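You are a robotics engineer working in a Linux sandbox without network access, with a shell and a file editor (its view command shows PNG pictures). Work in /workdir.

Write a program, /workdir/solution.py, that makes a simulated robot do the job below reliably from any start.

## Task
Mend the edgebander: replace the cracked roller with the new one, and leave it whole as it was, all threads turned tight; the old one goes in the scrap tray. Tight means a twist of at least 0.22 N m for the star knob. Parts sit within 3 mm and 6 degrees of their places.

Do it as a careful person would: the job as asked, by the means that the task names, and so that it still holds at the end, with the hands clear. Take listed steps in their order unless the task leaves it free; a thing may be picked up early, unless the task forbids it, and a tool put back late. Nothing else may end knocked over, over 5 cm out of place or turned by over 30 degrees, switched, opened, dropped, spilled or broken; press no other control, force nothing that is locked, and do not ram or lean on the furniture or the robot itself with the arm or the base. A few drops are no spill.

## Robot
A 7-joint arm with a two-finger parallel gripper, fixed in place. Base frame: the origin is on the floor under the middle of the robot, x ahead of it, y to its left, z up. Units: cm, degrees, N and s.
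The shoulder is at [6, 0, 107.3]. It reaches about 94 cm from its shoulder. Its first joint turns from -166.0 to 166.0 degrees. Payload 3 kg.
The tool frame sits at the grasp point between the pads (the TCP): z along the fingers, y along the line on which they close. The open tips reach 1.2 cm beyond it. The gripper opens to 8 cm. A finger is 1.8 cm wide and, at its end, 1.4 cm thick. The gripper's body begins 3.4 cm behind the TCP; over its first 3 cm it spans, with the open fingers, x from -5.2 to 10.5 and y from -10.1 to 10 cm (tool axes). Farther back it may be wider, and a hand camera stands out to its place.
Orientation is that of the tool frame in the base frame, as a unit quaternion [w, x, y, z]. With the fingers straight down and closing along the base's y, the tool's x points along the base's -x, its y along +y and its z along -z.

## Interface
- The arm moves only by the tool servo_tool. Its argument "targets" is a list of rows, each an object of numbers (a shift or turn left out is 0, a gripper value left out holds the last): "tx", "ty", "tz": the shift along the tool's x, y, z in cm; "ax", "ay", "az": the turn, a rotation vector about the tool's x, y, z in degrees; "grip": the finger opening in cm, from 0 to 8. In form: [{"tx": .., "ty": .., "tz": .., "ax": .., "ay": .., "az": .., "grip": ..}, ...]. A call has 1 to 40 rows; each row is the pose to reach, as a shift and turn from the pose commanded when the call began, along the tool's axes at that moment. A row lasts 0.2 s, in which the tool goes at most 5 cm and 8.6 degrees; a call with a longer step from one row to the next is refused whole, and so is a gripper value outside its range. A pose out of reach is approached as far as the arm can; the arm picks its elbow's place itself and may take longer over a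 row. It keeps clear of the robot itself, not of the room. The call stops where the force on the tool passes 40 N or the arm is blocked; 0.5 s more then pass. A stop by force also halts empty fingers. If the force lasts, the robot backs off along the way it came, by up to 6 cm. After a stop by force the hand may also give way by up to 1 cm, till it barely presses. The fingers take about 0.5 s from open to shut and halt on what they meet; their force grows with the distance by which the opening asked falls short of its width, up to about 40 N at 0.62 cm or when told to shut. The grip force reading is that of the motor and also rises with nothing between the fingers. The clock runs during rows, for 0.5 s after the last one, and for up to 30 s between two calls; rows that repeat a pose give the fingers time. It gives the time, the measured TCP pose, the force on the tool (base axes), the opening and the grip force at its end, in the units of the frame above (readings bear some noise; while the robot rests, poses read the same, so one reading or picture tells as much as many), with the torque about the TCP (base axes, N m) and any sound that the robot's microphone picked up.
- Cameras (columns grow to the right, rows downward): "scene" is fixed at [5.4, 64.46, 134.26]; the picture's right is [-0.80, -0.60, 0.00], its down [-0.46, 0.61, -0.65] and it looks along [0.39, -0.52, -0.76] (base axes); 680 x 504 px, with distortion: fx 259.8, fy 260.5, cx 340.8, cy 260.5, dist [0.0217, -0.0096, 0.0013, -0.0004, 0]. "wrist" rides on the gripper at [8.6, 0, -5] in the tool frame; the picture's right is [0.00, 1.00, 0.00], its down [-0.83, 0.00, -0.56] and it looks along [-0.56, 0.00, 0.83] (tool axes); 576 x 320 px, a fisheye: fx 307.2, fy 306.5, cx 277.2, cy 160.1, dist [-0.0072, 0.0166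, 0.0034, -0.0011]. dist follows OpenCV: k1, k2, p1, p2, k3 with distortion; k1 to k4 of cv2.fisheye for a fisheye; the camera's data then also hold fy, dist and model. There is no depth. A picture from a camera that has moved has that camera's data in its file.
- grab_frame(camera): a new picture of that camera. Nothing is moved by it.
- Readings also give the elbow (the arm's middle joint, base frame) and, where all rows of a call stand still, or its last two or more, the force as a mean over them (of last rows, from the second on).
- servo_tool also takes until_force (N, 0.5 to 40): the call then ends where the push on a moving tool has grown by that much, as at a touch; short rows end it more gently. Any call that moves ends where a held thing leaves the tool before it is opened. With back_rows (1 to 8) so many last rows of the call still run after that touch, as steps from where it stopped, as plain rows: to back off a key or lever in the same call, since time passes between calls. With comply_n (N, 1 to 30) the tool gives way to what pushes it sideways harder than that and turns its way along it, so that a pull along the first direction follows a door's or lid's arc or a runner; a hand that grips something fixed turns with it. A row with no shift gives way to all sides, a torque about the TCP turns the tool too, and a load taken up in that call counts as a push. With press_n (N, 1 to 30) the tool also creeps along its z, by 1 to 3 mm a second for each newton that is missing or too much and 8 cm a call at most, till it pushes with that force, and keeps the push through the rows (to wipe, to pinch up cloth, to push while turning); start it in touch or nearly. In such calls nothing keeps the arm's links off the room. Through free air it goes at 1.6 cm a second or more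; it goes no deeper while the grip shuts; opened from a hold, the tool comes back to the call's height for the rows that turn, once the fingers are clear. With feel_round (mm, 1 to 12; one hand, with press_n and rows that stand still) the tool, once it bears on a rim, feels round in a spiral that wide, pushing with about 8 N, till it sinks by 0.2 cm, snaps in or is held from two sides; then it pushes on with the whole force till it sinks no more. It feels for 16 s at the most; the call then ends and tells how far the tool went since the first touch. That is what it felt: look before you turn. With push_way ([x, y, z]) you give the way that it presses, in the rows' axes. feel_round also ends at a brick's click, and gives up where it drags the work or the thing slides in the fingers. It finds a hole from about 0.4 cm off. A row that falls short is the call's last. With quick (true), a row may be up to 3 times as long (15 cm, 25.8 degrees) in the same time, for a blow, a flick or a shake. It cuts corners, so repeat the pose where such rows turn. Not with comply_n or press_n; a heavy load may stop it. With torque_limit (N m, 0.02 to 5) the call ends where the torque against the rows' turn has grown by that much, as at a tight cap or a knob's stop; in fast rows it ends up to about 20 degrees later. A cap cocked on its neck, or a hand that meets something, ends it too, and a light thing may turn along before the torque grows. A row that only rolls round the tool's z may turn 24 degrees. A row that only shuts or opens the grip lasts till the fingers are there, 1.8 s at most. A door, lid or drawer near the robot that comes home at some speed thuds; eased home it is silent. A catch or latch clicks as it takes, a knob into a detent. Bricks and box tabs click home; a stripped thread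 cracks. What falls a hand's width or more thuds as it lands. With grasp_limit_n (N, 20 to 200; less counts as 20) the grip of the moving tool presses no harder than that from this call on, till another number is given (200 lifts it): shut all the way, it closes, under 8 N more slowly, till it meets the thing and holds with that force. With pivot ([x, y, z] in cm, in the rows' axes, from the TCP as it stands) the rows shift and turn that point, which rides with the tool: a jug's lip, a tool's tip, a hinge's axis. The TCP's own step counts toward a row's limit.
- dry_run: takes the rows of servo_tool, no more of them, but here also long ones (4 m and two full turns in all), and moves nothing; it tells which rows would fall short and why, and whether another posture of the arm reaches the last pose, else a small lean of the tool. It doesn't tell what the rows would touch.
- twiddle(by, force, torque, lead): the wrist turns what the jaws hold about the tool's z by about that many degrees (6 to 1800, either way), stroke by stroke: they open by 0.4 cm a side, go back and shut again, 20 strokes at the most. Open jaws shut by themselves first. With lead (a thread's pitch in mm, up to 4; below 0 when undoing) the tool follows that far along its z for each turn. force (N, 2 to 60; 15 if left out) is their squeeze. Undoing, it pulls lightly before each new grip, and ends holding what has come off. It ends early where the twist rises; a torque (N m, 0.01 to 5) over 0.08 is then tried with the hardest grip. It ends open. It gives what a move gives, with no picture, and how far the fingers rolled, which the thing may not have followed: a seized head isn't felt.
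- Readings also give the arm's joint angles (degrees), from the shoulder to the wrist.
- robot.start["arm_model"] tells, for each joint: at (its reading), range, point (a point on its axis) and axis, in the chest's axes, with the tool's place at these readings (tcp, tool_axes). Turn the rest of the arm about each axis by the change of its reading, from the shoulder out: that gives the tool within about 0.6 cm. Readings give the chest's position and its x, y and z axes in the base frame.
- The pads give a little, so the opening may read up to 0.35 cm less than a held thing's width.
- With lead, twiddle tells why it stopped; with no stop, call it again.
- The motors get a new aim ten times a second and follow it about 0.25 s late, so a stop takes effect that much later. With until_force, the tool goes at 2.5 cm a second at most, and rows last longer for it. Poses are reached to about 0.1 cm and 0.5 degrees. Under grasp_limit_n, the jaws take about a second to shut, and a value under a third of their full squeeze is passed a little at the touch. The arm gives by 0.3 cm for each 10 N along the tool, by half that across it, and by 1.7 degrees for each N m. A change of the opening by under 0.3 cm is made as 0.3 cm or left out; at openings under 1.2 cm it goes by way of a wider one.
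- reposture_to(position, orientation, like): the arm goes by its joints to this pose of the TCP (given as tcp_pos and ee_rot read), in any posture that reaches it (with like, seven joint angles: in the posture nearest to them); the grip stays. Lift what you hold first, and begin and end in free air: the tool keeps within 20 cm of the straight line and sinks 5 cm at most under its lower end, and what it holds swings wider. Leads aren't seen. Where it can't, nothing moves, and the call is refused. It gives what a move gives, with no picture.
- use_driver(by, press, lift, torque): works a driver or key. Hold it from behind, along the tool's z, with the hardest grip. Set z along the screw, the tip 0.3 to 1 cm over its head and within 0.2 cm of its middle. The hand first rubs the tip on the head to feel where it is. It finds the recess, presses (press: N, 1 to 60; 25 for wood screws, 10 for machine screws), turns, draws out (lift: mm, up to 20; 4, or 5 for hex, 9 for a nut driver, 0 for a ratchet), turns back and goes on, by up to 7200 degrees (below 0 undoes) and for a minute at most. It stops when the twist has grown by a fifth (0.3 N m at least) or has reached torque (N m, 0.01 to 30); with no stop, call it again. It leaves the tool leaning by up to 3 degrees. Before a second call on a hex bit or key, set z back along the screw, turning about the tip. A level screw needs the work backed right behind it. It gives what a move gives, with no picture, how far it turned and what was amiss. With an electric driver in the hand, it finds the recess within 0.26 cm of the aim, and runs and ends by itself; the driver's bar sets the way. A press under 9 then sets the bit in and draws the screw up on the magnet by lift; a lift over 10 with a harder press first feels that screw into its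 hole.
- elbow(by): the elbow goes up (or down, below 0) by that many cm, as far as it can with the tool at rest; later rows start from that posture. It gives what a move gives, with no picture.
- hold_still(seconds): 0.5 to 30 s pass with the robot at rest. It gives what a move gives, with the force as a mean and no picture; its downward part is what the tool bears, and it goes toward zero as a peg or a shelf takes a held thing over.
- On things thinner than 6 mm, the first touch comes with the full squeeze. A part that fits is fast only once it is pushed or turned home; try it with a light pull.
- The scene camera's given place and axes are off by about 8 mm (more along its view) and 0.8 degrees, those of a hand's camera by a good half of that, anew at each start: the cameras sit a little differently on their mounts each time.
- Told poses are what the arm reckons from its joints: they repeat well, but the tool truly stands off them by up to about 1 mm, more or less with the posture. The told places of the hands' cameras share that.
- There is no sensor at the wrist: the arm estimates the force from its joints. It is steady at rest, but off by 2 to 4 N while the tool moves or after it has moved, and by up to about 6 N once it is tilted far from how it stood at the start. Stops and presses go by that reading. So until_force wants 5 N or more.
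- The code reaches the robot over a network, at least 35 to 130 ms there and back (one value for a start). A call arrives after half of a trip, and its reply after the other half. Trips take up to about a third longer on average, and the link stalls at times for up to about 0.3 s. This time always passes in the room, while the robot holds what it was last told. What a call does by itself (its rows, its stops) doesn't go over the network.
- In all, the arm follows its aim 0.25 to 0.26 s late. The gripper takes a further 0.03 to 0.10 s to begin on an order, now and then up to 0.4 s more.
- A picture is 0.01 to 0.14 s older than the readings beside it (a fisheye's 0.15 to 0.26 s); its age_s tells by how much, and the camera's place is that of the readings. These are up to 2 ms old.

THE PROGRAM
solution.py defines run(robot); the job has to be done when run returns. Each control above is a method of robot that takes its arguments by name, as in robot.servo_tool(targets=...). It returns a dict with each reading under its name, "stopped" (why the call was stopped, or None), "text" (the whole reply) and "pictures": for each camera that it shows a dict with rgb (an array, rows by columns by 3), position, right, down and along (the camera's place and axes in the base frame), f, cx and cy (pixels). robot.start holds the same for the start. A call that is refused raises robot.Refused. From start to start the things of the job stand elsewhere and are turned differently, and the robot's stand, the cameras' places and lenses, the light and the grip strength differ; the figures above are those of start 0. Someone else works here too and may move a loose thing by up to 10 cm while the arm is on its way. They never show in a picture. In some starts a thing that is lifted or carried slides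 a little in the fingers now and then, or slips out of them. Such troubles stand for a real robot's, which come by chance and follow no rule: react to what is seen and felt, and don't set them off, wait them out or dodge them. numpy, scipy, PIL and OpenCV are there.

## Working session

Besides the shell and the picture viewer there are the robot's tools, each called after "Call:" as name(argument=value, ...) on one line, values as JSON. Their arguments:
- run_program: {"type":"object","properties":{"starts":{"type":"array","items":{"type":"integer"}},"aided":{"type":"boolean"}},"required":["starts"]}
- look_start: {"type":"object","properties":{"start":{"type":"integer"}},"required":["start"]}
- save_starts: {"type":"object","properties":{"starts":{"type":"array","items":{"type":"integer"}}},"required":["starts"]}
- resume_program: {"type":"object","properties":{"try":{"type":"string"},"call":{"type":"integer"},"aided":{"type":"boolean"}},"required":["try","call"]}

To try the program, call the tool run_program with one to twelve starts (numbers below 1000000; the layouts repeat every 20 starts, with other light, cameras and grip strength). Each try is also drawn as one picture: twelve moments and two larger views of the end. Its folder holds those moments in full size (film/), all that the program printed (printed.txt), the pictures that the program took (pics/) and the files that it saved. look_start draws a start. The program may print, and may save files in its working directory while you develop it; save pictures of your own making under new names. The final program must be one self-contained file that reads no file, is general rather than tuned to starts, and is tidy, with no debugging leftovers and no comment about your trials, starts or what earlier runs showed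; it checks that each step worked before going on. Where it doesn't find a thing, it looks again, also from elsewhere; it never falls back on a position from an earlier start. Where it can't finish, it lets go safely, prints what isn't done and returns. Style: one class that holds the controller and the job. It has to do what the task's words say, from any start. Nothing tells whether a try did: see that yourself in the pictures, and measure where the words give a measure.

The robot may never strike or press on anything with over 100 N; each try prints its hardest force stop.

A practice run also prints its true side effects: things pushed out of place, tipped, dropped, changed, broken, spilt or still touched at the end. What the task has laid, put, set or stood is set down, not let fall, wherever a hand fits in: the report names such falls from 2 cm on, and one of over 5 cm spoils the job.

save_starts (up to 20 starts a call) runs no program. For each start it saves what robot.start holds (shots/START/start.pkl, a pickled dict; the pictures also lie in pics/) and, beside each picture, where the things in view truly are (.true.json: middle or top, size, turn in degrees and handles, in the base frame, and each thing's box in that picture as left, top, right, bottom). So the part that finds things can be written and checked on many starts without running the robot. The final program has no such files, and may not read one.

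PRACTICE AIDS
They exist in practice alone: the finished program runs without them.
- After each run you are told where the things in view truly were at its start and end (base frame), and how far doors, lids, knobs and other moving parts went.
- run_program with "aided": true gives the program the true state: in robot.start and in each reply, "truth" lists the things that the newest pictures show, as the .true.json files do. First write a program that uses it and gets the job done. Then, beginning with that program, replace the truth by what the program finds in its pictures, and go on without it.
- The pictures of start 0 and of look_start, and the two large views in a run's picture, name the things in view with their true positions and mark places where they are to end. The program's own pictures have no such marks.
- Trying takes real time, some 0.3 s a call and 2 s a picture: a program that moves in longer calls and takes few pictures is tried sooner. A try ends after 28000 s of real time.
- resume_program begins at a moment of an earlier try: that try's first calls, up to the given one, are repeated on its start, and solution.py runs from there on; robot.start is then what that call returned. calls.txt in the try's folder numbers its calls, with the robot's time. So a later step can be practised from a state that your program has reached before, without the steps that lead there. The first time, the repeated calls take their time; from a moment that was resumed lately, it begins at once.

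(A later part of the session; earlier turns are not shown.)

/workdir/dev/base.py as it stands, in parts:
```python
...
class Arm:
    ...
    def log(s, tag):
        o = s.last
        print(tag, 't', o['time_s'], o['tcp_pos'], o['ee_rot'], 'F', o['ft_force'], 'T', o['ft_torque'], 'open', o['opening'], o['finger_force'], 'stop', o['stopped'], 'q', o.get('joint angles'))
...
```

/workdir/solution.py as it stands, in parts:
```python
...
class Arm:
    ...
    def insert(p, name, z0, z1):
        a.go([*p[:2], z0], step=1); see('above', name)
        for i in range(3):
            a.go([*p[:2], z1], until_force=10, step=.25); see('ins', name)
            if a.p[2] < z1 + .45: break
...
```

Call:
run_program(starts=[0,1,4,7,8,11], aided=true)

```text
start 0: the program ran to its end; ended at 373 s after 141 calls; force stops 9, the hardest at 58 N; side effects: none; picture: runs/007_start0/film.png
truly, at the start (base frame, cm): roller middle [14.7, 56.3, 76.1], turned -36.0 degrees; bridge bar middle [40.4, 46.0, 81.6], turned -45.0 degrees; star knob middle [38.6, 44.3, 83.2], turned -45.0 degrees; cracked roller middle [38.6, 44.3, 78.9], turned -45.0 degrees; scrap top [21.0, 65.1, 74.4], turned 125.0 degrees; screw foot middle [48.3, 24.6, 75.6], turned -45.0 degrees; leg socket middle [54.2, 18.6, 75.7], turned -51.0 degrees; screw foot middle [54.3, 30.6, 75.6], turned -45.0 degrees; leg socket middle [60.2, 24.6, 75.7], turned -47.0 degrees
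truly, at the end (base frame, cm): roller middle [39.0, 50.5, 78.5], turned -99.0 degrees; bridge bar middle [40.4, 46.1, 81.6], turned -44.0 degrees; star knob middle [38.6, 44.3, 83.2], turned -67.0 degrees; cracked roller middle [38.6, 44.3, 78.9], turned -45.0 degrees; scrap top [21.0, 65.1, 74.4], turned 125.0 degrees; screw foot middle [54.3, 30.6, 75.6], turned -45.0 degrees; screw foot middle [48.3, 24.6, 75.6], turned -45.0 degrees; screw foot middle [60.3, 36.6, 75.6], turned -45.0 degrees; screw foot middle [66.3, 42.6, 75.6], turned -45.0 degrees; scrap tray middle [21.0, 65.1, 75.4], turned 125.0 degrees; edgebander leaflet middle [48.4, 73.8, 87.3], turned -27.0 degrees; leg socket middle [66.2, 30.6, 75.7], turned -43.0 degrees
e [('bridge bar', [40.4, 46.1, 81.6], -44.0, 0)]
49 above t 229.9 [40.54, 46.07, 85.14] 0.0 F [4.1, 2.6, 2.7]  [('bridge bar', [40.4, 46.1, 81.6], -44.0, 0)]
50 ins t 231.9 [40.42, 46.13, 83.83] 0.0 F [2.0, 4.5, -0.1] stopped in row 7: the force on the tool changed by as much as was asked; the commanded pos [('bridge bar', [40.4, 46.1, 81.6], -44.0, 0)]
51 ins t 233.7 [40.46, 46.1, 83.31] 0.0 F [1.6, 3.3, 2.4] stopped in row 6: the force on the tool changed by as much as was asked; the commanded pos [('bridge bar', [40.4, 46.1, 81.6], -44.0, 0)]
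52 ins t 235.3 [40.45, 46.11, 83.33] 0.0 F [3.2, 3.4, 2.4] stopped in row 4: the force on the tool changed by as much as was asked; the commanded pos [('bridge bar', [40.4, 46.1, 81.6], -44.0, 0)]
53 baron t 237.8 [40.27, 45.84, 86.94] 4.57 F [-0.9, 1.0, -0.4]  [('roller', [39.0, 50.5, 78.5], -99.0, 0), ('bridge bar', [40.4, 46.1, 81.6], -44.0, 0), ('star knob', [38.6, 44.3, 83.8], 95.0, 0)]
54 over t 239.7 [38.54, 44.14, 86.99] 4.99 F [-0.3, 0.8, 0.5]  [('star knob', [38.6, 44.3, 83.8], 95.0, 0)]
55 near t 240.6 [38.49, 44.11, 88.52] 4.99 F [0.0, -0.4, 0.7]  [('star knob', [38.6, 44.3, 83.8], 95.0, 0)]
56 at t 242.3 [38.5, 44.14, 84.56] 4.99 F [-1.4, 0.0, 2.2]  [('star knob', [38.6, 44.3, 83.8], 95.0, 0)]
57 grip t 243.4 [38.45, 44.22, 84.56] 3.02 F [-2.2, 2.4, 1.3]  [('star knob', [38.6, 44.3, 83.8], 95.0, 0)]
58 above t 245.1 [38.45, 44.22, 84.57] 3.02 F [5.7, 12.7, -30.7]  [('star knob', [38.6, 44.3, 83.8], 95.0, 0)]
59 ins t 248.3 [38.45, 44.22, 84.56] 3.02 F [-2.3, 3.5, 1.2] stopped in row 12: the force on the tool changed by as much as was asked; the commanded po [('star knob', [38.6, 44.3, 83.8], 95.0, 0)]
['stops so far: 9, the hardest at 58 N', 'fingers rolled: 1020.0', 'strokes: 7'] [-0.23, -0.16, 0.23] [93.8, 28.6, -39.0, 125.4, 30.8, 36.4, 118.8]
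60 tw t 313.8 [38.54, 44.29, 84.15] 4.75 F [-0.1, 1.0, 1.0]  [('star knob', [38.6, 44.3, 83.4], 154.0, 0)]
['stops so far: 9, the hardest at 58 N', 'fingers rolled: 569.0', 'strokes: 6', 'stopped: the twist at the wrist rose to the torque asked for'] [0.0, -0.3, 0.19] [49.0, 22.3, 4.6, 126.9, -4.0, 31.5, -56.8]
61 tw t 371.3 [38.52, 44.33, 83.95] 4.75 F [-0.1, 0.9, 1.2] the twist at the wrist rose to the torque asked for [('star knob', [38.6, 44.3, 83.2], -67.0, 0)]
62 end t 372.4 [38.49, 44.26, 89.97] 5.96 F [-1.9, -0.7, 0.6]  [('roller', [39.0, 50.5, 78.5], -99.0, 0), ('bridge bar', [40.4, 46.1, 81.6], -44.0, 0), ('star knob', [38.6, 44.3, 83.2], -67.0, 0)]

start 1: the program ran to its end; ended at 362 s after 135 calls; force stops 11, the hardest at 45 N; side effects: none; picture: runs/007_start1/film.png
truly, at the start (base frame, cm): roller middle [12.5, 42.8, 76.1], turned -105.0 degrees; bridge bar middle [36.8, 35.4, 81.6], turned -45.0 degrees; star knob middle [35.1, 33.7, 83.2], turned -45.0 degrees; cracked roller middle [35.1, 33.7, 78.9], turned -45.0 degrees; scrap top [7.0, 62.2, 74.4], turned -45.0 degrees; screw foot middle [44.8, 13.9, 75.6], turned -45.0 degrees; screw foot middle [50.8, 20.0, 75.6], turned -45.0 degrees; screw foot middle [56.8, 26.0, 75.6], turned -45.0 degrees; leg socket middle [50.7, 8.0, 75.7], turned -51.0 degrees; leg socket middle [56.7, 14.0, 75.7], turned -47.0 degrees; leg socket middle [62.7, 20.0, 75.7], turned -43.0 degrees; screw foot middle [62.8, 32.0, 75.6], turned -45.0 degrees
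truly, at the end (base frame, cm): roller middle [31.5, 35.7, 80.6], turned -103.0 degrees; bridge bar middle [36.8, 35.4, 81.6], turned -45.0 degrees; star knob middle [35.1, 33.7, 83.2], turned -70.0 degrees; cracked roller middle [35.1, 33.6, 78.9], turned -46.0 degrees; scrap top [7.0, 62.2, 74.4], turned -45.0 degrees; screw foot middle [50.8, 20.0, 75.6], turned -45.0 degrees; screw foot middle [56.8, 26.0, 75.6], turned -45.0 degrees; screw foot middle [62.8, 32.0, 75.6], turned -45.0 degrees; leg socket middle [62.7, 20.0, 75.7], turned -43.0 degrees; leg socket middle [68.7, 26.0, 75.7], turned -39.0 degrees; scrap tray middle [7.0, 62.2, 75.4], turned -45.0 degrees; edgebander leaflet middle [37.1, 76.5, 87.3], turned -35.0 degrees
 [('bridge bar', [36.9, 35.5, 81.6], -45.0, 0)]
46 above t 223.6 [36.94, 35.54, 85.19] 0.0 F [2.8, 1.9, 3.1]  [('bridge bar', [36.9, 35.5, 81.6], -45.0, 0)]
47 ins t 226.4 [36.9, 35.55, 83.34] 0.0 F [-0.9, 0.7, 2.0] stopped in row 11: the force on the tool changed by as much as was asked; the commanded po [('bridge bar', [36.8, 35.4, 81.6], -45.0, 0)]
48 ins t 227.7 [36.88, 35.56, 83.34] 0.0 F [-0.8, 1.8, 2.5] stopped in row 3: the force on the tool changed by as much as was asked; the commanded pos [('bridge bar', [36.8, 35.4, 81.6], -45.0, 0)]
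49 ins t 229.1 [36.91, 35.55, 83.32] 0.0 F [-1.5, 0.8, 2.3] stopped in row 3: the force on the tool changed by as much as was asked; the commanded pos [('bridge bar', [36.8, 35.4, 81.6], -45.0, 0)]
50 baron t 231.3 [36.66, 35.33, 87.0] 4.61 F [-2.4, 0.0, -0.3]  [('roller', [31.6, 35.8, 80.6], -106.0, 12), ('bridge bar', [36.8, 35.4, 81.6], -45.0, 0), ('star knob', [35.1, 33.7, 83.8], 95.0, 0)]
51 over t 233.4 [34.98, 33.6, 86.97] 5.0 F [-1.9, -0.5, 1.7]  [('star knob', [35.1, 33.7, 83.8], 95.0, 0)]
52 near t 234.2 [35.0, 33.6, 88.67] 5.0 F [-3.0, -0.4, 1.1]  [('star knob', [35.1, 33.7, 83.8], 95.0, 0)]
53 at t 235.7 [34.98, 33.62, 84.67] 5.0 F [-2.7, 0.7, 1.3]  [('star knob', [35.1, 33.7, 83.8], 95.0, 0)]
54 grip t 237.3 [35.0, 33.58, 84.68] 3.02 F [-2.2, -0.1, 1.2]  [('star knob', [35.1, 33.7, 83.8], 95.0, 0)]
55 above t 238.9 [34.99, 33.57, 84.7] 3.02 F [7.8, 9.6, -34.4]  [('star knob', [35.1, 33.7, 83.8], 95.0, 0)]
56 ins t 242.0 [34.99, 33.57, 84.7] 3.02 F [-2.3, 0.0, 1.3] stopped in row 12: the force on the tool changed by as much as was asked; the commanded po [('star knob', [35.1, 33.7, 83.8], 95.0, 0)]
['stops so far: 11, the hardest at 45 N', 'fingers rolled: 980.0', 'strokes: 6'] [0.02, -0.37, 0.04] [36.1, 9.4, 12.2, 147.5, -4.2, 24.1, 97.5]
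57 tw t 303.4 [35.12, 33.63, 84.36] 4.75 F [-2.7, -0.4, 1.0]  [('star knob', [35.1, 33.7, 83.5], -165.0, 0)]
['stops so far: 11, the hardest at 45 N', 'fingers rolled: 620.0', 'strokes: 6', 'stopped: the twist at the wrist rose to the torque asked for'] [0.0, -0.32, 0.02] [15.2, 11.6, 31.5, 147.2, -14.4, 24.2, -51.4]
58 tw t 361.2 [35.09, 33.64, 84.05] 4.75 F [-3.2, -1.0, 1.3] the twist at the wrist rose to the torque asked for [('star knob', [35.1, 33.7, 83.2], -70.0, 0)]
59 end t 362.3 [35.06, 33.66, 90.04] 5.98 F [-2.7, -0.9, 0.4]  [('roller', [31.5, 35.7, 80.6], -103.0, 6), ('bridge bar', [36.8, 35.4, 81.6], -45.0, 0), ('star knob', [35.1, 33.7, 83.2], -70.0, 0)]

start 4: the program ran to its end; ended at 334 s after 135 calls; force stops 9, the hardest at 56 N; side effects: none; picture: runs/007_start4/film.png
truly, at the start (base frame, cm): roller middle [53.2, -29.0, 76.1], turned 127.0 degrees; bridge bar middle [35.4, -43.9, 81.6], turned -135.0 degrees; star knob middle [33.7, -42.1, 83.2], turned -135.0 degrees; cracked roller middle [33.7, -42.1, 78.9], turned -135.0 degrees; scrap top [62.2, -14.1, 74.4], turned -135.0 degrees; screw foot middle [13.9, -51.8, 75.6], turned -135.0 degrees; screw foot middle [19.9, -57.8, 75.6], turned -135.0 degrees
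truly, at the end (base frame, cm): roller middle [57.3, -29.9, 76.1], turned 74.0 degrees; bridge bar middle [35.4, -44.0, 81.6], turned -135.0 degrees; star knob middle [33.7, -42.1, 83.2], turned -158.0 degrees; cracked roller middle [33.7, -42.2, 78.9], turned -141.0 degrees; scrap top [62.2, -14.1, 74.4], turned -135.0 degrees; screw foot middle [19.9, -57.8, 75.6], turned -135.0 degrees; screw foot middle [13.9, -51.8, 75.6], turned -135.0 degrees; screw foot middle [26.0, -63.9, 75.6], turned -135.0 degrees; screw foot middle [32.0, -69.9, 75.6], turned -135.0 degrees; leg socket middle [14.0, -63.8, 75.7], turned -137.0 degrees; leg socket middle [8.0, -57.8, 75.7], turned -141.0 degrees; leg socket middle [20.0, -69.8, 75.7], turned -133.0 degrees; leg socket middle [26.0, -75.8, 75.7], turned -129.0 degrees; edgebander leaflet middle [73.8, -46.5, 87.3], turned -116.0 degrees; scrap tray middle [62.2, -14.1, 75.4], turned -135.0 degrees
 [35.63, -43.95, 85.17] 0.0 F [4.8, -5.3, 2.7]  [('bridge bar', [35.4, -44.0, 81.6], -135.0, 0)]
47 ins t 208.7 [35.64, -43.92, 84.82] 0.0 F [2.1, -1.8, 1.2] stopped in row 4: the force on the tool changed by as much as was asked; the commanded pos [('bridge bar', [35.4, -44.0, 81.6], -135.0, 0)]
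48 ins t 210.1 [35.61, -43.94, 84.62] 0.0 F [1.8, -4.2, 0.0] stopped in row 4: the force on the tool changed by as much as was asked; the commanded pos [('bridge bar', [35.4, -44.0, 81.6], -135.0, 0)]
49 ins t 211.5 [35.67, -43.86, 84.39] 0.0 F [3.3, -2.5, -0.4] stopped in row 4: the force on the tool changed by as much as was asked; the commanded pos [('bridge bar', [35.4, -44.0, 81.6], -135.0, 0)]
50 baron t 213.9 [35.25, -43.79, 87.04] 4.58 F [1.6, 0.0, 0.9]  [('roller', [57.3, -29.9, 76.1], 74.0, 90), ('bridge bar', [35.4, -44.0, 81.6], -135.0, 0), ('star knob', [33.7, -42.1, 83.7], -156.0, 0)]
51 over t 215.7 [33.52, -42.06, 87.01] 4.99 F [0.1, -0.3, -0.5]  [('star knob', [33.7, -42.1, 83.7], -156.0, 0)]
52 near t 216.5 [33.51, -42.05, 88.57] 4.99 F [-0.4, 0.4, -0.5]  [('star knob', [33.7, -42.1, 83.7], -156.0, 0)]
53 at t 217.9 [33.5, -42.07, 84.57] 4.99 F [0.8, 0.4, 0.4]  [('star knob', [33.7, -42.1, 83.7], -156.0, 0)]
54 grip t 219.4 [33.46, -42.12, 84.58] 3.04 F [-0.6, -3.8, 0.2]  [('star knob', [33.7, -42.1, 83.7], -156.0, 0)]
55 above t 221.0 [33.45, -42.11, 84.62] 3.04 F [4.7, -12.2, -32.5]  [('star knob', [33.7, -42.1, 83.7], -156.0, 0)]
56 ins t 224.1 [33.45, -42.11, 84.62] 3.04 F [0.0, -0.4, 0.0] stopped in row 12: the force on the tool changed by as much as was asked; the commanded po [('star knob', [33.7, -42.1, 83.7], -156.0, 0)]
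['stops so far: 9, the hardest at 56 N', 'fingers rolled: 1060.0', 'strokes: 7'] [-0.02, 0.06, -0.15] [-8.7, 23.5, -44.9, 135.3, 32.8, 31.1, 116.9]
57 tw t 288.1 [33.6, -42.24, 84.32] 4.76 F [-0.1, 0.2, 0.0]  [('star knob', [33.7, -42.1, 83.4], -137.0, 0)]
['stops so far: 9, the hardest at 56 N', 'fingers rolled: 364.0', 'strokes: 5', 'stopped: the twist at the wrist rose to the torque asked for'] [-0.11, 0.07, -0.12] [-37.4, 17.1, -18.1, 136.8, 11.5, 26.9, -28.0]
58 tw t 332.5 [33.59, -42.21, 84.23] 4.76 F [0.1, 0.5, -1.0] the twist at the wrist rose to the torque asked for [('star knob', [33.7, -42.1, 83.2], -158.0, 0)]
59 end t 333.5 [33.57, -42.14, 90.2] 5.97 F [0.3, -0.7, -0.7]  [('roller', [57.3, -29.9, 76.1], 74.0, 90), ('bridge bar', [35.4, -44.0, 81.6], -135.0, 0), ('star knob', [33.7, -42.1, 83.2], -158.0, 0)]

start 7: the program ran to its end; ended at 366 s after 135 calls; force stops 11, the hardest at 57 N; side effects: none; picture: runs/007_start7/film.png
truly, at the start (base frame, cm): roller middle [29.4, 49.7, 76.1], turned -14.0 degrees; bridge bar middle [51.0, 35.4, 81.6], turned -45.0 degrees; star knob middle [49.2, 33.7, 83.2], turned -45.0 degrees; cracked roller middle [49.2, 33.7, 78.9], turned -45.0 degrees; scrap top [21.2, 62.2, 74.4], turned -45.0 degrees; edgebander leaflet middle [55.5, 59.0, 87.3], turned -43.0 degrees; scrap tray middle [21.2, 62.2, 75.4], turned -45.0 degrees; screw foot middle [64.9, 19.9, 75.6], turned -45.0 degrees; screw foot middle [58.9, 13.9, 75.6], turned -45.0 degrees
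truly, at the end (base frame, cm): roller middle [33.7, 56.8, 76.1], turned 130.0 degrees; bridge bar middle [51.0, 35.5, 81.6], turned -45.0 degrees; star knob middle [49.2, 33.7, 83.2], turned -68.0 degrees; cracked roller middle [49.2, 33.6, 78.9], turned -49.0 degrees; scrap top [21.2, 62.2, 74.4], turned -45.0 degrees; screw foot middle [64.9, 19.9, 75.6], turned -45.0 degrees; screw foot middle [58.9, 13.9, 75.6], turned -45.0 degrees; edgebander leaflet middle [55.5, 59.0, 87.3], turned -43.0 degrees; screw foot middle [70.9, 26.0, 75.6], turned -45.0 degrees; screw foot middle [76.9, 32.0, 75.6], turned -45.0 degrees; leg socket middle [70.9, 14.0, 75.7], turned -47.0 degrees; leg socket middle [64.8, 8.0, 75.7], turned -51.0 degrees; leg socket middle [76.9, 20.0, 75.7], turned -43.0 degrees; leg socket middle [82.9, 26.0, 75.7], turned -39.0 degrees; scrap tray middle [21.2, 62.2, 75.4], turned -45.0 degrees
 81.6], -45.0, 0)]
46 above t 224.5 [51.03, 35.57, 85.26] 0.0 F [4.4, 4.4, 1.1]  [('bridge bar', [51.0, 35.5, 81.6], -45.0, 0)]
47 ins t 225.9 [51.03, 35.58, 84.92] 0.0 F [-1.3, -0.3, -0.9] stopped in row 4: the force on the tool changed by as much as was asked; the commanded pos [('bridge bar', [51.0, 35.5, 81.6], -45.0, 0)]
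48 ins t 228.1 [51.11, 35.52, 83.69] 0.0 F [0.0, 0.9, -0.4] stopped in row 7: the force on the tool changed by as much as was asked; the commanded pos [('bridge bar', [51.0, 35.5, 81.6], -45.0, 0)]
49 ins t 229.5 [51.05, 35.58, 83.37] 0.0 F [0.8, 2.7, -2.1] stopped in row 4: the force on the tool changed by as much as was asked; the commanded pos [('bridge bar', [51.0, 35.5, 81.6], -45.0, 0)]
50 baron t 231.6 [50.89, 35.3, 87.02] 4.55 F [-0.9, 0.0, -2.2]  [('roller', [33.7, 56.8, 76.1], 130.0, 180), ('bridge bar', [51.0, 35.5, 81.6], -45.0, 0), ('star knob', [49.2, 33.7, 83.8], 167.0, 0)]
51 over t 233.3 [49.04, 33.58, 87.07] 4.96 F [-0.4, -0.1, -1.2]  [('star knob', [49.2, 33.7, 83.8], 167.0, 0)]
52 near t 234.2 [49.07, 33.58, 88.7] 4.96 F [-0.5, -0.4, -2.0]  [('star knob', [49.2, 33.7, 83.8], 167.0, 0)]
53 at t 235.9 [49.12, 33.62, 84.66] 4.96 F [-0.4, 0.0, -0.3]  [('star knob', [49.2, 33.7, 83.8], 167.0, 0)]
54 grip t 237.5 [49.14, 33.58, 84.67] 3.03 F [-0.3, -0.2, -0.1]  [('star knob', [49.2, 33.7, 83.8], 167.0, 0)]
55 above t 239.2 [49.14, 33.58, 84.69] 3.03 F [9.3, 7.3, -31.5]  [('star knob', [49.2, 33.7, 83.8], 167.0, 0)]
56 ins t 242.6 [49.14, 33.58, 84.68] 3.03 F [-0.3, -0.3, 0.3] stopped in row 12: the force on the tool changed by as much as was asked; the commanded po [('star knob', [49.2, 33.7, 83.8], 167.0, 0)]
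['stops so far: 11, the hardest at 57 N', 'fingers rolled: 1050.0', 'strokes: 7'] [-0.06, -0.16, 0.05] [80.5, 28.9, -41.5, 125.8, 33.9, 36.8, 118.4]
57 tw t 307.3 [49.22, 33.67, 84.37] 4.74 F [-0.7, -0.4, -0.8]  [('star knob', [49.2, 33.7, 83.5], -163.0, 0)]
['stops so far: 11, the hardest at 57 N', 'fingers rolled: 620.0', 'strokes: 6', 'stopped: the twist at the wrist rose to the torque asked for'] [-0.24, 0.09, -0.09] [43.7, 21.8, -5.6, 127.4, 4.7, 31.4, -17.6]
58 tw t 364.6 [49.2, 33.64, 84.15] 4.77 F [-0.2, 0.6, -1.1] the twist at the wrist rose to the torque asked for [('star knob', [49.2, 33.7, 83.2], -68.0, 0)]
59 end t 366.0 [49.2, 33.59, 90.15] 5.96 F [-0.4, -0.1, -1.7]  [('roller', [33.7, 56.8, 76.1], 130.0, 180), ('bridge bar', [51.0, 35.5, 81.6], -45.0, 0), ('star knob', [49.2, 33.7, 83.2], -68.0, 0)]

start 8: the program ran to its end; ended at 383 s after 133 calls; force stops 8, the hardest at 59 N; side effects: none; picture: runs/007_start8/film.png
truly, at the start (base frame, cm): roller middle [60.2, 17.1, 76.1], turned 44.0 degrees; bridge bar middle [66.1, -11.0, 81.6], turned -90.0 degrees; star knob middle [63.6, -11.0, 83.2], turned -90.0 degrees; cracked roller middle [63.6, -11.0, 78.9], turned -90.0 degrees; scrap top [64.0, 29.0, 74.4], turned -90.0 degrees
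truly, at the end (base frame, cm): roller middle [65.6, -6.4, 78.7], turned 55.0 degrees; bridge bar middle [66.1, -11.0, 81.6], turned -90.0 degrees; star knob middle [63.6, -11.0, 83.2], turned -113.0 degrees; cracked roller middle [63.6, -11.0, 78.9], turned -92.0 degrees; scrap top [64.0, 29.0, 74.4], turned -90.0 degrees; screw foot middle [65.0, -31.8, 75.6], turned -90.0 degrees; screw foot middle [56.5, -31.8, 75.6], turned -90.0 degrees; screw foot middle [73.5, -31.8, 75.6], turned -90.0 degrees; screw foot middle [82.0, -31.8, 75.6], turned -90.0 degrees; leg socket middle [65.0, -40.2, 75.7], turned -92.0 degrees; leg socket middle [56.5, -40.2, 75.7], turned -96.0 degrees; leg socket middle [73.5, -40.2, 75.7], turned -88.0 degrees; leg socket middle [82.0, -40.2, 75.7], turned -84.0 degrees; scrap tray middle [64.0, 29.0, 75.4], turned -90.0 degrees
], -90.0, 0)]
44 above t 238.9 [66.27, -11.02, 85.34] 0.0 F [5.5, 0.2, 1.7]  [('bridge bar', [66.1, -11.0, 81.6], -90.0, 0)]
45 ins t 241.5 [66.27, -10.98, 83.57] 0.0 F [4.1, 1.0, -1.9] stopped in row 9: the force on the tool changed by as much as was asked; the commanded pos [('bridge bar', [66.1, -11.0, 81.6], -90.0, 0)]
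46 ins t 243.3 [66.25, -10.96, 83.29] 0.0 F [2.3, -0.6, -0.4] stopped in row 5: the force on the tool changed by as much as was asked; the commanded pos [('bridge bar', [66.1, -11.0, 81.6], -90.0, 0)]
47 ins t 245.1 [66.25, -10.95, 83.29] 0.0 F [3.1, -1.6, 0.4] stopped in row 4: the force on the tool changed by as much as was asked; the commanded pos [('bridge bar', [66.1, -11.0, 81.6], -90.0, 0)]
48 baron t 247.5 [65.84, -11.09, 87.03] 4.6 F [2.3, -0.9, -0.6]  [('roller', [65.6, -6.4, 78.7], 55.0, 7), ('bridge bar', [66.1, -11.0, 81.6], -90.0, 0), ('star knob', [63.6, -11.0, 83.8], 162.0, 0)]
49 over t 249.7 [63.4, -11.02, 87.14] 5.0 F [0.7, 0.5, -0.3]  [('star knob', [63.6, -11.0, 83.8], 162.0, 0)]
50 near t 250.7 [63.4, -11.03, 88.66] 5.0 F [1.1, 0.1, 0.3]  [('star knob', [63.6, -11.0, 83.8], 162.0, 0)]
51 at t 252.5 [63.43, -11.06, 84.68] 5.0 F [-0.8, -1.2, 1.2]  [('star knob', [63.6, -11.0, 83.8], 162.0, 0)]
52 grip t 253.7 [63.42, -10.99, 84.67] 3.02 F [1.9, 2.2, 1.6]  [('star knob', [63.6, -11.0, 83.8], 162.0, 0)]
53 above t 255.6 [63.42, -10.98, 84.68] 3.02 F [15.5, -1.0, -26.1]  [('star knob', [63.6, -11.0, 83.8], 162.0, 0)]
54 ins t 258.9 [63.42, -10.98, 84.68] 3.02 F [1.3, 0.5, 1.6] stopped in row 12: the force on the tool changed by as much as was asked; the commanded po [('star knob', [63.6, -11.0, 83.8], 162.0, 0)]
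['stops so far: 8, the hardest at 59 N', 'fingers rolled: 1030.0', 'strokes: 7'] [-0.05, 0.06, -0.15] [23.1, 31.3, -34.0, 118.5, 29.1, 37.9, 118.5]
55 tw t 322.9 [63.63, -11.04, 84.43] 4.75 F [0.4, 0.9, -0.7]  [('star knob', [63.6, -11.0, 83.5], -149.0, 0)]
['stops so far: 8, the hardest at 59 N', 'fingers rolled: 671.0', 'strokes: 6', 'stopped: the twist at the wrist rose to the torque asked for'] [-0.1, -0.01, -0.31] [3.8, 27.0, -14.5, 119.7, 12.1, 33.9, 33.0]
56 tw t 381.6 [63.66, -11.1, 84.24] 4.75 F [0.1, 0.0, 1.0] the twist at the wrist rose to the torque asked for [('star knob', [63.6, -11.0, 83.2], -113.0, 0)]
57 end t 382.7 [63.56, -11.06, 90.18] 5.95 F [0.3, 0.5, 0.9]  [('roller', [65.6, -6.4, 78.7], 55.0, 7), ('bridge bar', [66.1, -11.0, 81.6], -90.0, 0), ('star knob', [63.6, -11.0, 83.2], -113.0, 0)]

start 11: the program ran to its end; ended at 217 s after 98 calls; force stops 13, the hardest at 60 N; side effects: eb knob is still touched; picture: runs/007_start11/film.png
truly, at the start (base frame, cm): roller middle [-0.5, 56.4, 76.1], turned 128.0 degrees; bridge bar middle [33.3, 39.0, 81.6], turned -45.0 degrees; star knob middle [31.5, 37.2, 83.2], turned -45.0 degrees; cracked roller middle [31.5, 37.2, 78.9], turned -45.0 degrees; scrap top [3.5, 65.8, 74.4], turned -45.0 degrees; edgebander leaflet middle [41.2, 70.5, 87.3], turned -62.0 degrees; screw foot middle [47.2, 23.5, 75.6], turned -45.0 degrees; screw foot middle [53.2, 29.5, 75.6], turned -45.0 degrees; screw foot middle [41.2, 17.5, 75.6], turned -45.0 degrees; screw foot middle [59.2, 35.5, 75.6], turned -45.0 degrees
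truly, at the end (base frame, cm): roller middle [-0.5, 56.4, 76.1], turned 128.0 degrees; bridge bar middle [33.3, 39.0, 81.6], turned -46.0 degrees; star knob middle [31.5, 37.2, 83.9], turned 43.0 degrees; cracked roller middle [31.5, 37.2, 78.9], turned -14.0 degrees; scrap top [3.5, 65.8, 74.4], turned -45.0 degrees; screw foot middle [47.2, 23.5, 75.6], turned -45.0 degrees; screw foot middle [41.2, 17.5, 75.6], turned -45.0 degrees; screw foot middle [53.2, 29.5, 75.6], turned -45.0 degrees; screw foot middle [59.2, 35.5, 75.6], turned -45.0 degrees; edgebander leaflet middle [41.2, 70.5, 87.3], turned -62.0 degrees; leg socket middle [53.2, 17.6, 75.7], turned -47.0 degrees; leg socket middle [47.2, 11.5, 75.7], turned -51.0 degrees; leg socket middle [59.2, 23.6, 75.7], turned -43.0 degrees; scrap tray middle [3.5, 65.8, 75.4], turned -45.0 degrees; leg socket middle [65.2, 29.6, 75.7], turned -39.0 degrees
1.5, 37.2, 78.9], -45.0, 0)]
24 tray t 189.3 [31.48, 37.28, 83.29] 3.47 F [1.2, -6.8, 2.2] stopped in row 2: the force on the tool passed its limit at 43 N (the readings are from af [('cracked roller', [31.5, 37.2, 78.9], -45.0, 0)]
25 low t 190.7 [31.47, 37.28, 83.29] 3.47 F [1.9, -8.4, 3.0] stopped in row 3: the force on the tool passed its limit at 44 N (the readings are from af [('cracked roller', [31.5, 37.2, 78.9], -45.0, 0)]
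26 touch t 192.0 [31.47, 37.28, 83.29] 3.47 F [1.5, -1.5, 0.1] stopped in row 3: the force on the tool changed by as much as was asked; the commanded pos [('cracked roller', [31.5, 37.2, 78.9], -45.0, 0)]
27 over t 196.0 [29.39, 38.62, 86.98] 6.49 F [0.2, -0.8, 1.8]  [('roller', [-0.5, 56.4, 76.1], 128.0, 0)]
28 near t 197.4 [29.45, 38.6, 81.77] 6.49 F [-0.6, -1.4, 0.7]  [('roller', [-0.5, 56.4, 76.1], 128.0, 0)]
29 at t 198.8 [29.59, 38.75, 81.63] 6.49 F [-1.3, -4.5, 5.4] stopped in row 4: the force on the tool passed its limit at 56 N (the readings are from af [('roller', [-0.5, 56.4, 76.1], 128.0, 0)]
30 grip t 200.1 [29.11, 38.92, 81.62] 0.0 F [-9.4, 2.9, 4.6]  [('roller', [-0.5, 56.4, 76.1], 128.0, 0)]
31 moved t 202.3 [29.1, 38.92, 81.62] 6.44 F [0.5, -1.9, 1.5]  [('roller', [-0.5, 56.4, 76.1], 128.0, 0)]
32 over t 204.3 [29.3, 38.88, 86.89] 6.44 F [0.7, -1.9, -1.0]  [('roller', [-0.5, 56.4, 76.1], 128.0, 0)]
33 near t 205.6 [29.46, 38.94, 81.67] 6.44 F [-1.2, -2.1, 1.9]  [('roller', [-0.5, 56.4, 76.1], 128.0, 0)]
34 at t 206.9 [29.48, 39.06, 81.63] 6.44 F [-0.9, -4.1, 4.7] stopped in row 3: the force on the tool passed its limit at 56 N (the readings are from af [('roller', [-0.5, 56.4, 76.1], 128.0, 0)]
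35 grip t 208.2 [29.29, 39.15, 81.6] 0.0 F [-5.3, 1.2, 3.5]  [('roller', [-0.5, 56.4, 76.1], 128.0, 0)]
36 moved t 210.0 [29.28, 39.16, 81.61] 6.49 F [-1.6, -0.6, -0.2]  [('roller', [-0.5, 56.4, 76.1], 128.0, 0)]
37 over t 211.9 [29.15, 39.25, 86.91] 6.49 F [0.3, -0.4, -0.6]  [('roller', [-0.5, 56.4, 76.1], 128.0, 0)]
38 near t 213.3 [29.3, 39.29, 81.65] 6.49 F [-1.0, -2.1, 1.7]  [('roller', [-0.5, 56.4, 76.1], 128.0, 0)]
39 at t 214.8 [29.02, 39.48, 80.48] 6.49 F [-2.6, 0.5, 3.5] stopped in row 4: the force on the tool passed its limit at 40 N (the readings are from af [('roller', [-0.5, 56.4, 76.1], 128.0, 0)]
40 grip t 215.9 [29.05, 39.46, 80.51] 0.0 F [-2.6, -1.2, 3.9]  [('roller', [-0.5, 56.4, 76.1], 128.0, 0)]
41 moved t 217.2 [29.05, 39.45, 80.5] 6.49 F [-2.7, -0.9, 1.5]  [('roller', [-0.5, 56.4, 76.1], 128.0, 0)]
```

```bash
cd /workdir; for s in 0 4 11; do sed -n 6,12p runs/007_start$s/printed.txt | cut -c1-230; echo; done
```

```text
5 knobgrip t 17.7 [38.55, 44.34, 84.07] 3.02 F [-4.5, -1.7, 2.9]  [('star knob', [38.6, 44.3, 83.2], -45.0, 0)]
['fingers rolled: -930.0', 'strokes: 6'] [-4.4, 39.8, 57.9, 123.7, -50.1, 44.9, -198.3]
['fingers rolled: -900.0', 'strokes: 6'] [-5.5, 39.9, 59.3, 123.8, -50.4, 45.8, -198.8]
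6 knoboff t 156.5 [38.51, 44.32, 85.08] 4.73 F [-0.4, -0.5, 1.5]  [('star knob', [38.6, 44.3, 83.9], -15.0, 0)]
7 knobup t 165.6 [38.5, 44.29, 84.96] 3.01 F [6.4, 8.8, -20.3]  [('star knob', [38.6, 44.3, 83.8], 105.0, 0)]
8 stop t 166.7 [38.5, 44.28, 84.96] 3.01 F [2.6, 4.9, 1.5] stopped in row 2: the force on the tool passed its limit at 41 N (the readings are from af [('star knob', [38.6, 44.3, 83.8], 105.0, 0)]
9 stop t 166.7 [38.5, 44.28, 84.96] 3.01 F [2.6, 4.9, 1.5] stopped in row 2: the force on the tool passed its limit at 41 N (the readings are from af [('star knob', [38.6, 44.3, 83.8], 105.0, 0)]

5 knobgrip t 15.7 [33.7, -42.24, 84.11] 3.04 F [0.5, -0.7, -0.2] stopped in row 1: the force on the tool passed its limit at 40 N (the readings are from af [('star knob', [33.7, -42.1, 83.2], -135.0, 0)]
['stops so far: 1, the hardest at 40 N', 'fingers rolled: -910.0', 'strokes: 6'] [-106.9, 24.6, 47.2, 134.4, -33.4, 33.5, -208.9]
['stops so far: 1, the hardest at 40 N', 'fingers rolled: -720.0', 'strokes: 5'] [-107.8, 24.4, 48.2, 134.5, -34.2, 34.0, -208.7]
6 knoboff t 143.3 [33.55, -42.21, 84.71] 4.76 F [-0.6, -0.1, 0.3]  [('star knob', [33.7, -42.1, 83.8], 56.0, 0)]
7 knobup t 151.0 [33.66, -42.26, 85.01] 3.02 F [9.5, -12.8, -30.6]  [('star knob', [33.7, -42.1, 83.7], -165.0, 0)]
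8 stop t 151.9 [33.59, -42.21, 85.1] 3.02 F [4.8, -2.2, -3.8] stopped in row 2: the force on the tool passed its limit at 47 N (the readings are from af [('star knob', [33.7, -42.1, 83.7], -164.0, 0)]
9 stop t 151.9 [33.59, -42.21, 85.1] 3.02 F [4.8, -2.2, -3.8] stopped in row 2: the force on the tool passed its limit at 47 N (the readings are from af [('star knob', [33.7, -42.1, 83.7], -164.0, 0)]

5 knobgrip t 17.5 [31.53, 37.21, 84.12] 3.01 F [-1.0, -1.2, 2.4]  [('star knob', [31.5, 37.2, 83.2], -45.0, 0)]
['fingers rolled: -930.0', 'strokes: 6'] [-9.7, 21.9, 59.9, 144.3, -40.7, 30.7, -200.9]
['fingers rolled: -900.0', 'strokes: 6'] [-14.5, 24.1, 64.4, 144.2, -44.8, 32.6, -198.9]
6 knoboff t 158.8 [31.53, 37.19, 84.84] 4.76 F [1.1, -1.4, 1.2]  [('star knob', [31.5, 37.2, 83.9], -14.0, 0)]
7 knobup t 164.3 [31.55, 37.18, 84.89] 3.01 F [3.4, -0.4, 2.3]  [('star knob', [31.5, 37.2, 83.9], 15.0, 0)]
8 stop t 165.4 [31.55, 37.18, 84.88] 3.01 F [4.8, 0.6, 0.1] stopped in row 2: the force on the tool passed its limit at 44 N (the readings are from af [('star knob', [31.5, 37.2, 83.9], 14.0, 0)]
9 stop t 165.4 [31.55, 37.18, 84.88] 3.01 F [4.8, 0.6, 0.1] stopped in row 2: the force on the tool passed its limit at 44 N (the readings are from af [('star knob', [31.5, 37.2, 83.9], 14.0, 0)]
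```

```bash
cd /workdir; cat > dev/cam.py <<'EOF'
import numpy as np, cv2, pickle
from scipy.spatial.transform import Rotation as Rot
def load(f): return pickle.load(open(f,'rb'))
def project(pic, P, corr=None):
    A=np.array([pic['right'],pic['down'],pic['along']]); c=(np.asarray(P)-pic['position'])@A.T
    if corr is not None: c=(c-corr[:3])@Rot.from_rotvec(np.radians(corr[3:6])).as_matrix()
    k=pic['dist']; x,y,z=c[...,0],c[...,1],c[...,2]
    if pic['model']=='fisheye':
        r=np.hypot(x,y)+1e-9; t=np.arctan2(r,z); t2=t*t
        s=t*(1+t2*(k[0]+t2*(k[1]+t2*(k[2]+t2*k[3]))))/r; a,b=x*s,y*s
    else:
        x=x/z;y=y/z;r2=x*x+y*y;s=1+r2*(k[0]+r2*(k[1]+r2*k[4]))
        a=x*s+2*k[2]*x*y+k[3]*(r2+2*x*x); b=y*s+k[2]*(r2+2*y*y)+2*k[3]*x*y
    return np.stack([pic['f']*a+pic['cx'],pic['fy']*b+pic['cy']],-1)
def frame(k,yaw):
    u=np.array([np.cos(np.radians(yaw)),np.sin(np.radians(yaw)),0]); v=np.array([-u[1],u[0],0])
    return lambda p: np.array([k[0],k[1],0])+np.asarray(p)@np.array([u,v,[0,0,1]])
def ortho(pic,W,z,ur,vr,s=20,corr=None):
    U,V=np.meshgrid(np.arange(ur[1],ur[0],-1/s),np.arange(vr[1],vr[0],-1/s),indexing='ij')
    px=project(pic,W(np.stack([U,V,0*U+z],-1)),corr).astype(np.float32)
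    im=cv2.remap(pic['rgb'],px[...,0],px[...,1],cv2.INTER_CUBIC)[:,:,::-1].copy()
    for a in range(int(ur[0]),int(ur[1])+1):
        y=int((ur[1]-a)*s); cv2.line(im,(0,y),(12 if a%5 else 30,y),(0,255,0),1)
        if a%5==0: cv2.putText(im,str(a),(32,y+4),0,.4,(0,255,0))
    for a in range(int(vr[0]),int(vr[1])+1):
        x=int((vr[1]-a)*s); cv2.line(im,(x,0),(x,12 if a%5 else 30),(0,255,0),1)
        if a%5==0: cv2.putText(im,str(a),(x-6,44),0,.4,(0,255,0))
    return im
EOF
python3 -c "
import sys; sys.path.insert(0,'dev')
from cam import *
W=frame([45.675,37.195],45)
a=ortho(load('runs/005_start2/s6.pkl')['pic'],W,76.4,(-12,12),(-16,22),22)
b=ortho(load('runs/003_start2/m0.pkl')['pic'],W,76.4,(-12,12),(-16,22),22)
c=ortho(load('runs/005_start2/k0.pkl')['pic'],W,76.4,(-12,12),(-16,22),22)
d=ortho(load('runs/003_start2/m0.pkl')['pic'],W,74,(-32,64),(-70,82),5.5)
cv2.imwrite('pics/a.png',np.vstack([np.hstack([a,b]),np.hstack([c,d])]))
"
```

```text
(no output)
```

View /workdir/pics/a.png

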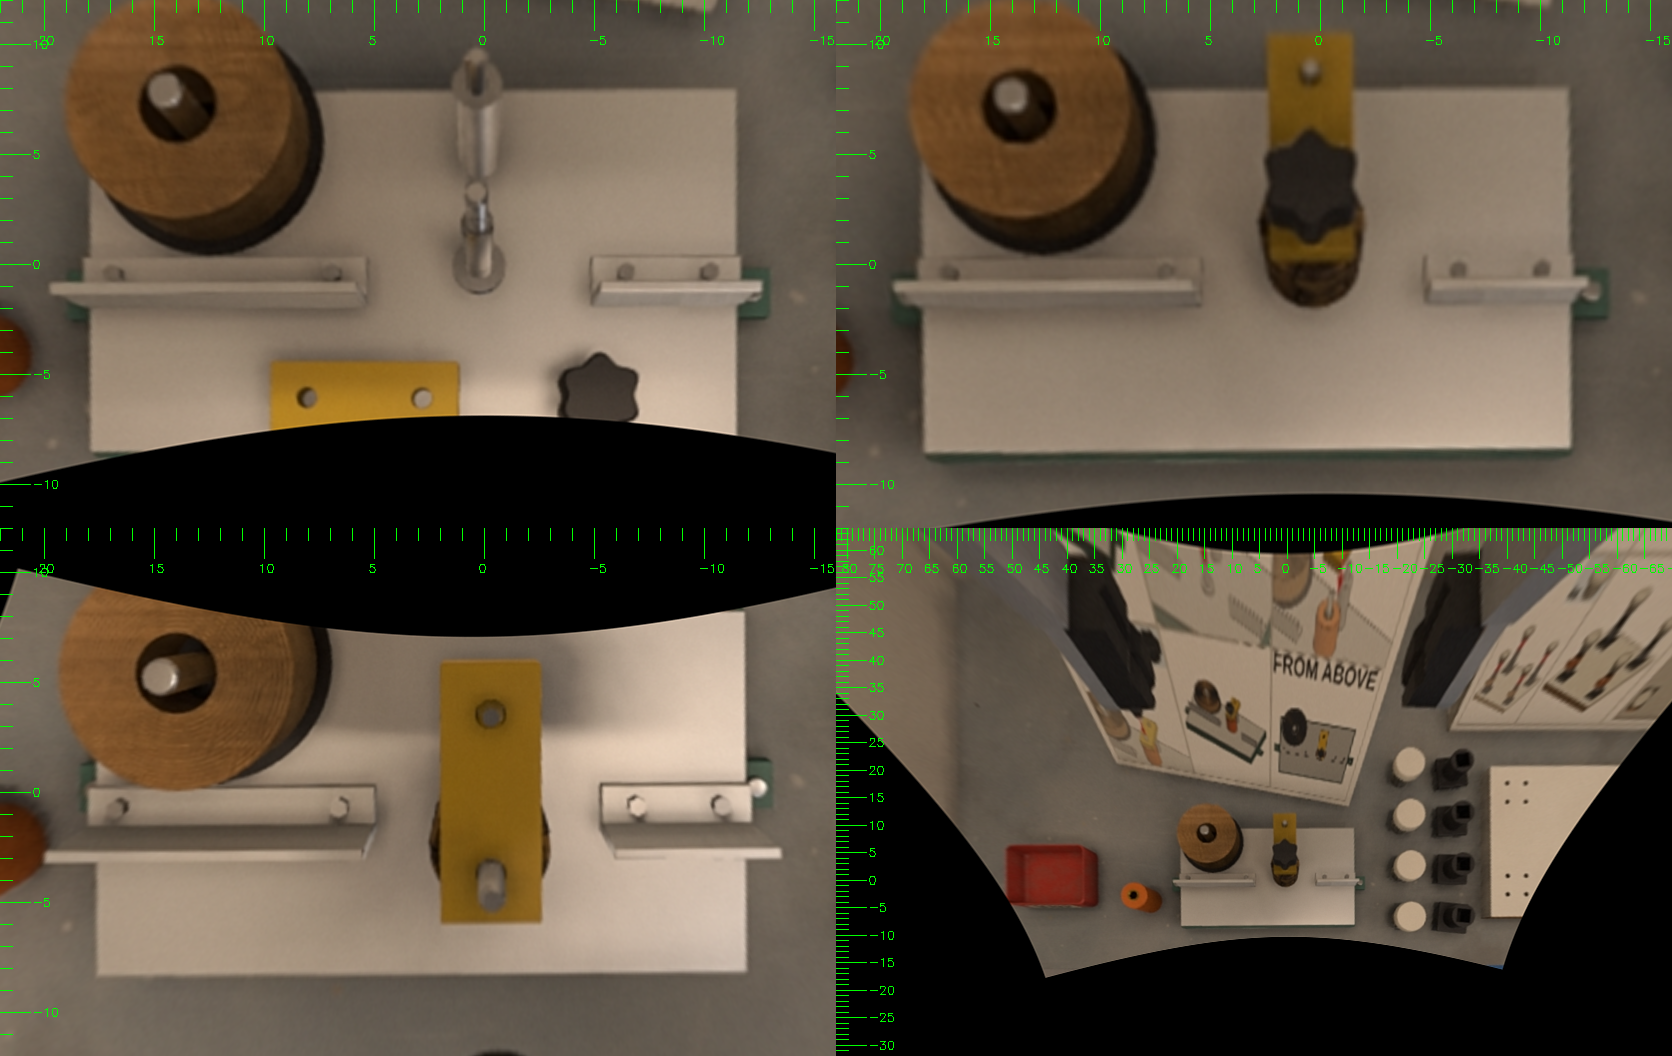

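```bash
cd /workdir; cat > dev/colours.py <<'EOF'
import sys; sys.path.insert(0,'dev')
from cam import *
import json
rows=[]
for i in range(20):
    s=load(f'shots/{i}/start.pkl')
    t={x['name']:x for c in ('wrist','scene') for x in json.load(open(f'shots/{i}/pics/000_{c}.true.json'))['things']}
    W=frame(t['star knob']['centre'],t['star knob']['yaw']+90)
    pts=dict(plate=W([-5.5,3,76.4]),bench=W([-13,0,74]),bar=W([3.2,0,82.1]),coil=W([5.5,9.6,79.5]),knob=W([0,0,84.4]),
      roller=np.array(t['roller']['centre']),tray=np.array(t['scrap']['top']))
    for c in ('wrist','scene'):
        p=s['pictures'][c]; im=p['rgb'].astype(float)+1
        L=np.log(im); a=L[...,0]-L[...,1]; b=L[...,1]-L[...,2]
        m=(np.abs(a-.15)<.25)&(np.abs(b-.1)<.25)&(im.min(2)>40)&(im.max(2)<250)
        a0,b0=np.median(a[m]),np.median(b[m])
        out=f'{i:2d} {c[0]} wb {a0:.2f} {b0:.2f} '
        for n,P in pts.items():
            x,y=project(p,P).round().astype(int)
            if 3<x<im.shape[1]-3 and 3<y<im.shape[0]-3:
                r=3 if n in('roller',) else 2
                sl=np.s_[y-r:y+r+1,x-r:x+r+1]
                out+=f'|{n[:2]} {np.median(a[sl])-a0:5.2f} {np.median(b[sl])-b0:5.2f} {np.median(im[sl][...,1]):3.0f}'
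            else: out+='|'+' '*18
        if c=='wrist' or i%2==0: print(out)
EOF
python3 dev/colours.py
```

```text
 0 w wb 0.10 0.10 |pl  0.01  0.01 184|                  |ba  0.18  1.05 171|co  0.27  0.50 129|kn  0.03 -0.01  61|                  |                  
 0 s wb 0.15 0.12 |pl -0.09 -0.04 240|be -0.04 -0.03 141|ba  0.17  1.01 181|co  0.26  0.48 129|kn  0.02 -0.01  64|ro  0.47  0.61 135|tr  0.74  0.10  77
 1 w wb 0.17 0.20 |                  |                  |ba  0.23  1.26  98|co  0.30  0.55  71|kn  0.03  0.02  37|                  |                  
 2 w wb 0.12 0.15 |pl  0.00 -0.02 141|be -0.01 -0.02  98|ba  0.22  1.19 110|co  0.31  0.57  71|kn  0.05  0.01  39|                  |                  
 2 s wb 0.13 0.16 |pl -0.02 -0.03 147|be -0.03 -0.03  97|ba  0.20  1.13 118|co  0.28  0.52  69|kn  0.03 -0.02  40|ro  0.43  1.13  56|tr  0.88  0.14  51
 3 w wb 0.11 0.14 |pl -0.00 -0.03 170|be -0.01 -0.02 121|ba  0.18  0.95 142|co  0.29  0.50  99|kn  0.03  0.00  66|ro  0.50  0.87  93|tr  0.88  0.17  48
 4 w wb 0.11 0.09 |pl  0.00 -0.01 168|                  |ba  0.22  1.22 123|co  0.30  0.50  75|kn  0.03  0.02  46|ro  0.51  0.89  88|tr  0.98  0.21  44
 4 s wb 0.13 0.14 |pl  0.01 -0.00 108|be -0.03 -0.02  96|ba -0.00  0.02 101|co -0.02 -0.03  99|kn -0.04 -0.04 102|ro  0.51  0.63  85|tr  1.01  0.20  39
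 5 w wb 0.14 0.15 |pl  0.01  0.01 170|be -0.01 -0.01 134|ba  0.06  0.02  53|co  0.30  0.52 112|kn  0.06  0.03  54|                  |                  
 6 w wb 0.12 0.14 |pl -0.01 -0.02 152|be -0.03 -0.03 117|ba  0.19  1.21 139|co  0.30  0.52  87|kn  0.02 -0.01  50|ro  0.63  1.01  79|tr  0.94  0.18  49
 6 s wb 0.13 0.18 |pl -0.05 -0.06 225|be -0.04 -0.04 116|ba  0.18  0.94 137|co  0.26  0.44  92|kn  0.01 -0.03  64|ro  0.35  0.72 105|tr  0.80  0.10  55
 7 w wb 0.12 0.10 |pl -0.03 -0.04 213|be -0.03 -0.02 130|ba  0.19  1.17 147|co  0.30  0.50  95|kn  0.03 -0.01  53|                  |                  
 8 w wb 0.11 0.15 |pl  0.01 -0.01 158|be -0.02 -0.02 112|ba  0.18  0.85 129|co  0.32  0.55  87|kn  0.04  0.04  46|ro  0.62  0.89  82|tr  0.97  0.23  46
 8 s wb 0.09 0.13 |pl  0.01  0.01 104|be -0.04 -0.04  90|ba  0.17  1.19 114|co  0.28  0.43  84|kn  0.04  0.01  37|ro  0.71  1.40  38|tr  0.93  0.20  39
 9 w wb 0.07 0.12 |pl  0.00 -0.00 150|                  |ba  0.22  1.24 126|co  0.31  0.54  90|kn  0.03 -0.01  47|                  |                  
10 w wb 0.12 0.13 |                  |                  |ba  0.20  1.30 134|co  0.29  0.53  98|kn  0.05  0.05  44|ro  0.62  0.97  95|                  
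10 s wb 0.14 0.13 |pl -0.01 -0.04 184|be -0.04 -0.04 100|ba  0.18  0.98 139|co  0.29  0.47  90|kn  0.04 -0.00  52|ro  0.54  0.73 100|tr  0.75  0.12  57
11 w wb 0.28 0.20 |pl -0.03 -0.04 192|                  |ba  0.20  1.07 121|co  0.30  0.52  66|kn  0.05 -0.01  52|                  |                  
12 w wb 0.11 0.17 |pl -0.01 -0.01 146|be -0.03 -0.02 120|ba  0.17  0.88 152|co  0.24  0.38 101|kn -0.02 -0.00  97|ro  0.51  0.97  87|tr  0.97  0.22  50
12 s wb 0.20 0.20 |pl -0.13 -0.06 236|be -0.03 -0.03 118|ba  0.17  0.84 149|co  0.29  0.52  94|kn  0.03 -0.01  78|ro  0.53  0.74 104|tr  0.74  0.10  62
13 w wb 0.11 0.13 |pl  0.01  0.01 182|be -0.02 -0.02 139|ba  0.04 -0.01  49|co  0.28  0.50 125|kn  0.02 -0.04  56|                  |                  
14 w wb 0.10 0.09 |pl -0.03 -0.07 173|be -0.02 -0.03 121|ba  0.05  0.01  32|co  0.30  0.47  93|kn  0.02  0.01  32|ro  0.59  0.79 101|tr  0.79  0.12  58
14 s wb 0.05 0.08 |pl -0.02 -0.05 193|be -0.04 -0.03 103|ba  0.18  0.78 130|co  0.30  0.50  84|kn  0.02 -0.04  60|ro  0.57  0.64  90|tr  0.87  0.13  45
15 w wb 0.15 0.15 |pl -0.00 -0.02 157|be -0.02 -0.01 107|ba  0.20  0.75  79|co  0.31  0.55  92|kn  0.05  0.02  46|                  |tr  0.95  0.21  46
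16 w wb 0.11 0.12 |pl -0.01 -0.05 189|be -0.02 -0.03 116|ba  0.19  1.17 143|co  0.30  0.52  83|kn  0.01 -0.02  52|ro  0.58  0.68 105|tr  0.88  0.17  42
16 s wb 0.14 0.16 |pl -0.02 -0.04 200|be -0.02 -0.03  98|ba  0.18  0.83 127|co  0.30  0.52  75|kn  0.03 -0.02  69|ro  0.54  0.68  91|tr  0.82  0.16  38
17 w wb 0.25 0.21 |pl  0.00 -0.00 150|be -0.02 -0.03 110|ba  0.23  1.23 112|co  0.31  0.59  77|kn  0.06  0.02  42|                  |                  
18 w wb 0.13 0.17 |pl -0.00 -0.03 174|be -0.02 -0.02 119|ba  0.20  1.30 140|co  0.30  0.54  86|kn  0.04 -0.00  47|ro  0.38  0.83 104|                  
18 s wb 0.11 0.18 |pl -0.01 -0.01 128|be -0.04 -0.05 110|ba  0.14  0.73  85|co  0.26  0.44  92|kn  0.00  0.01  43|ro  0.64  1.11  59|tr  0.95  0.17  43
19 w wb 0.13 0.13 |pl -0.01 -0.03 156|be -0.02 -0.02 121|ba  0.20  1.19 129|co  0.30  0.52  90|kn  0.03 -0.01  53|ro  0.61  0.91 102|tr  0.97  0.21  49
```

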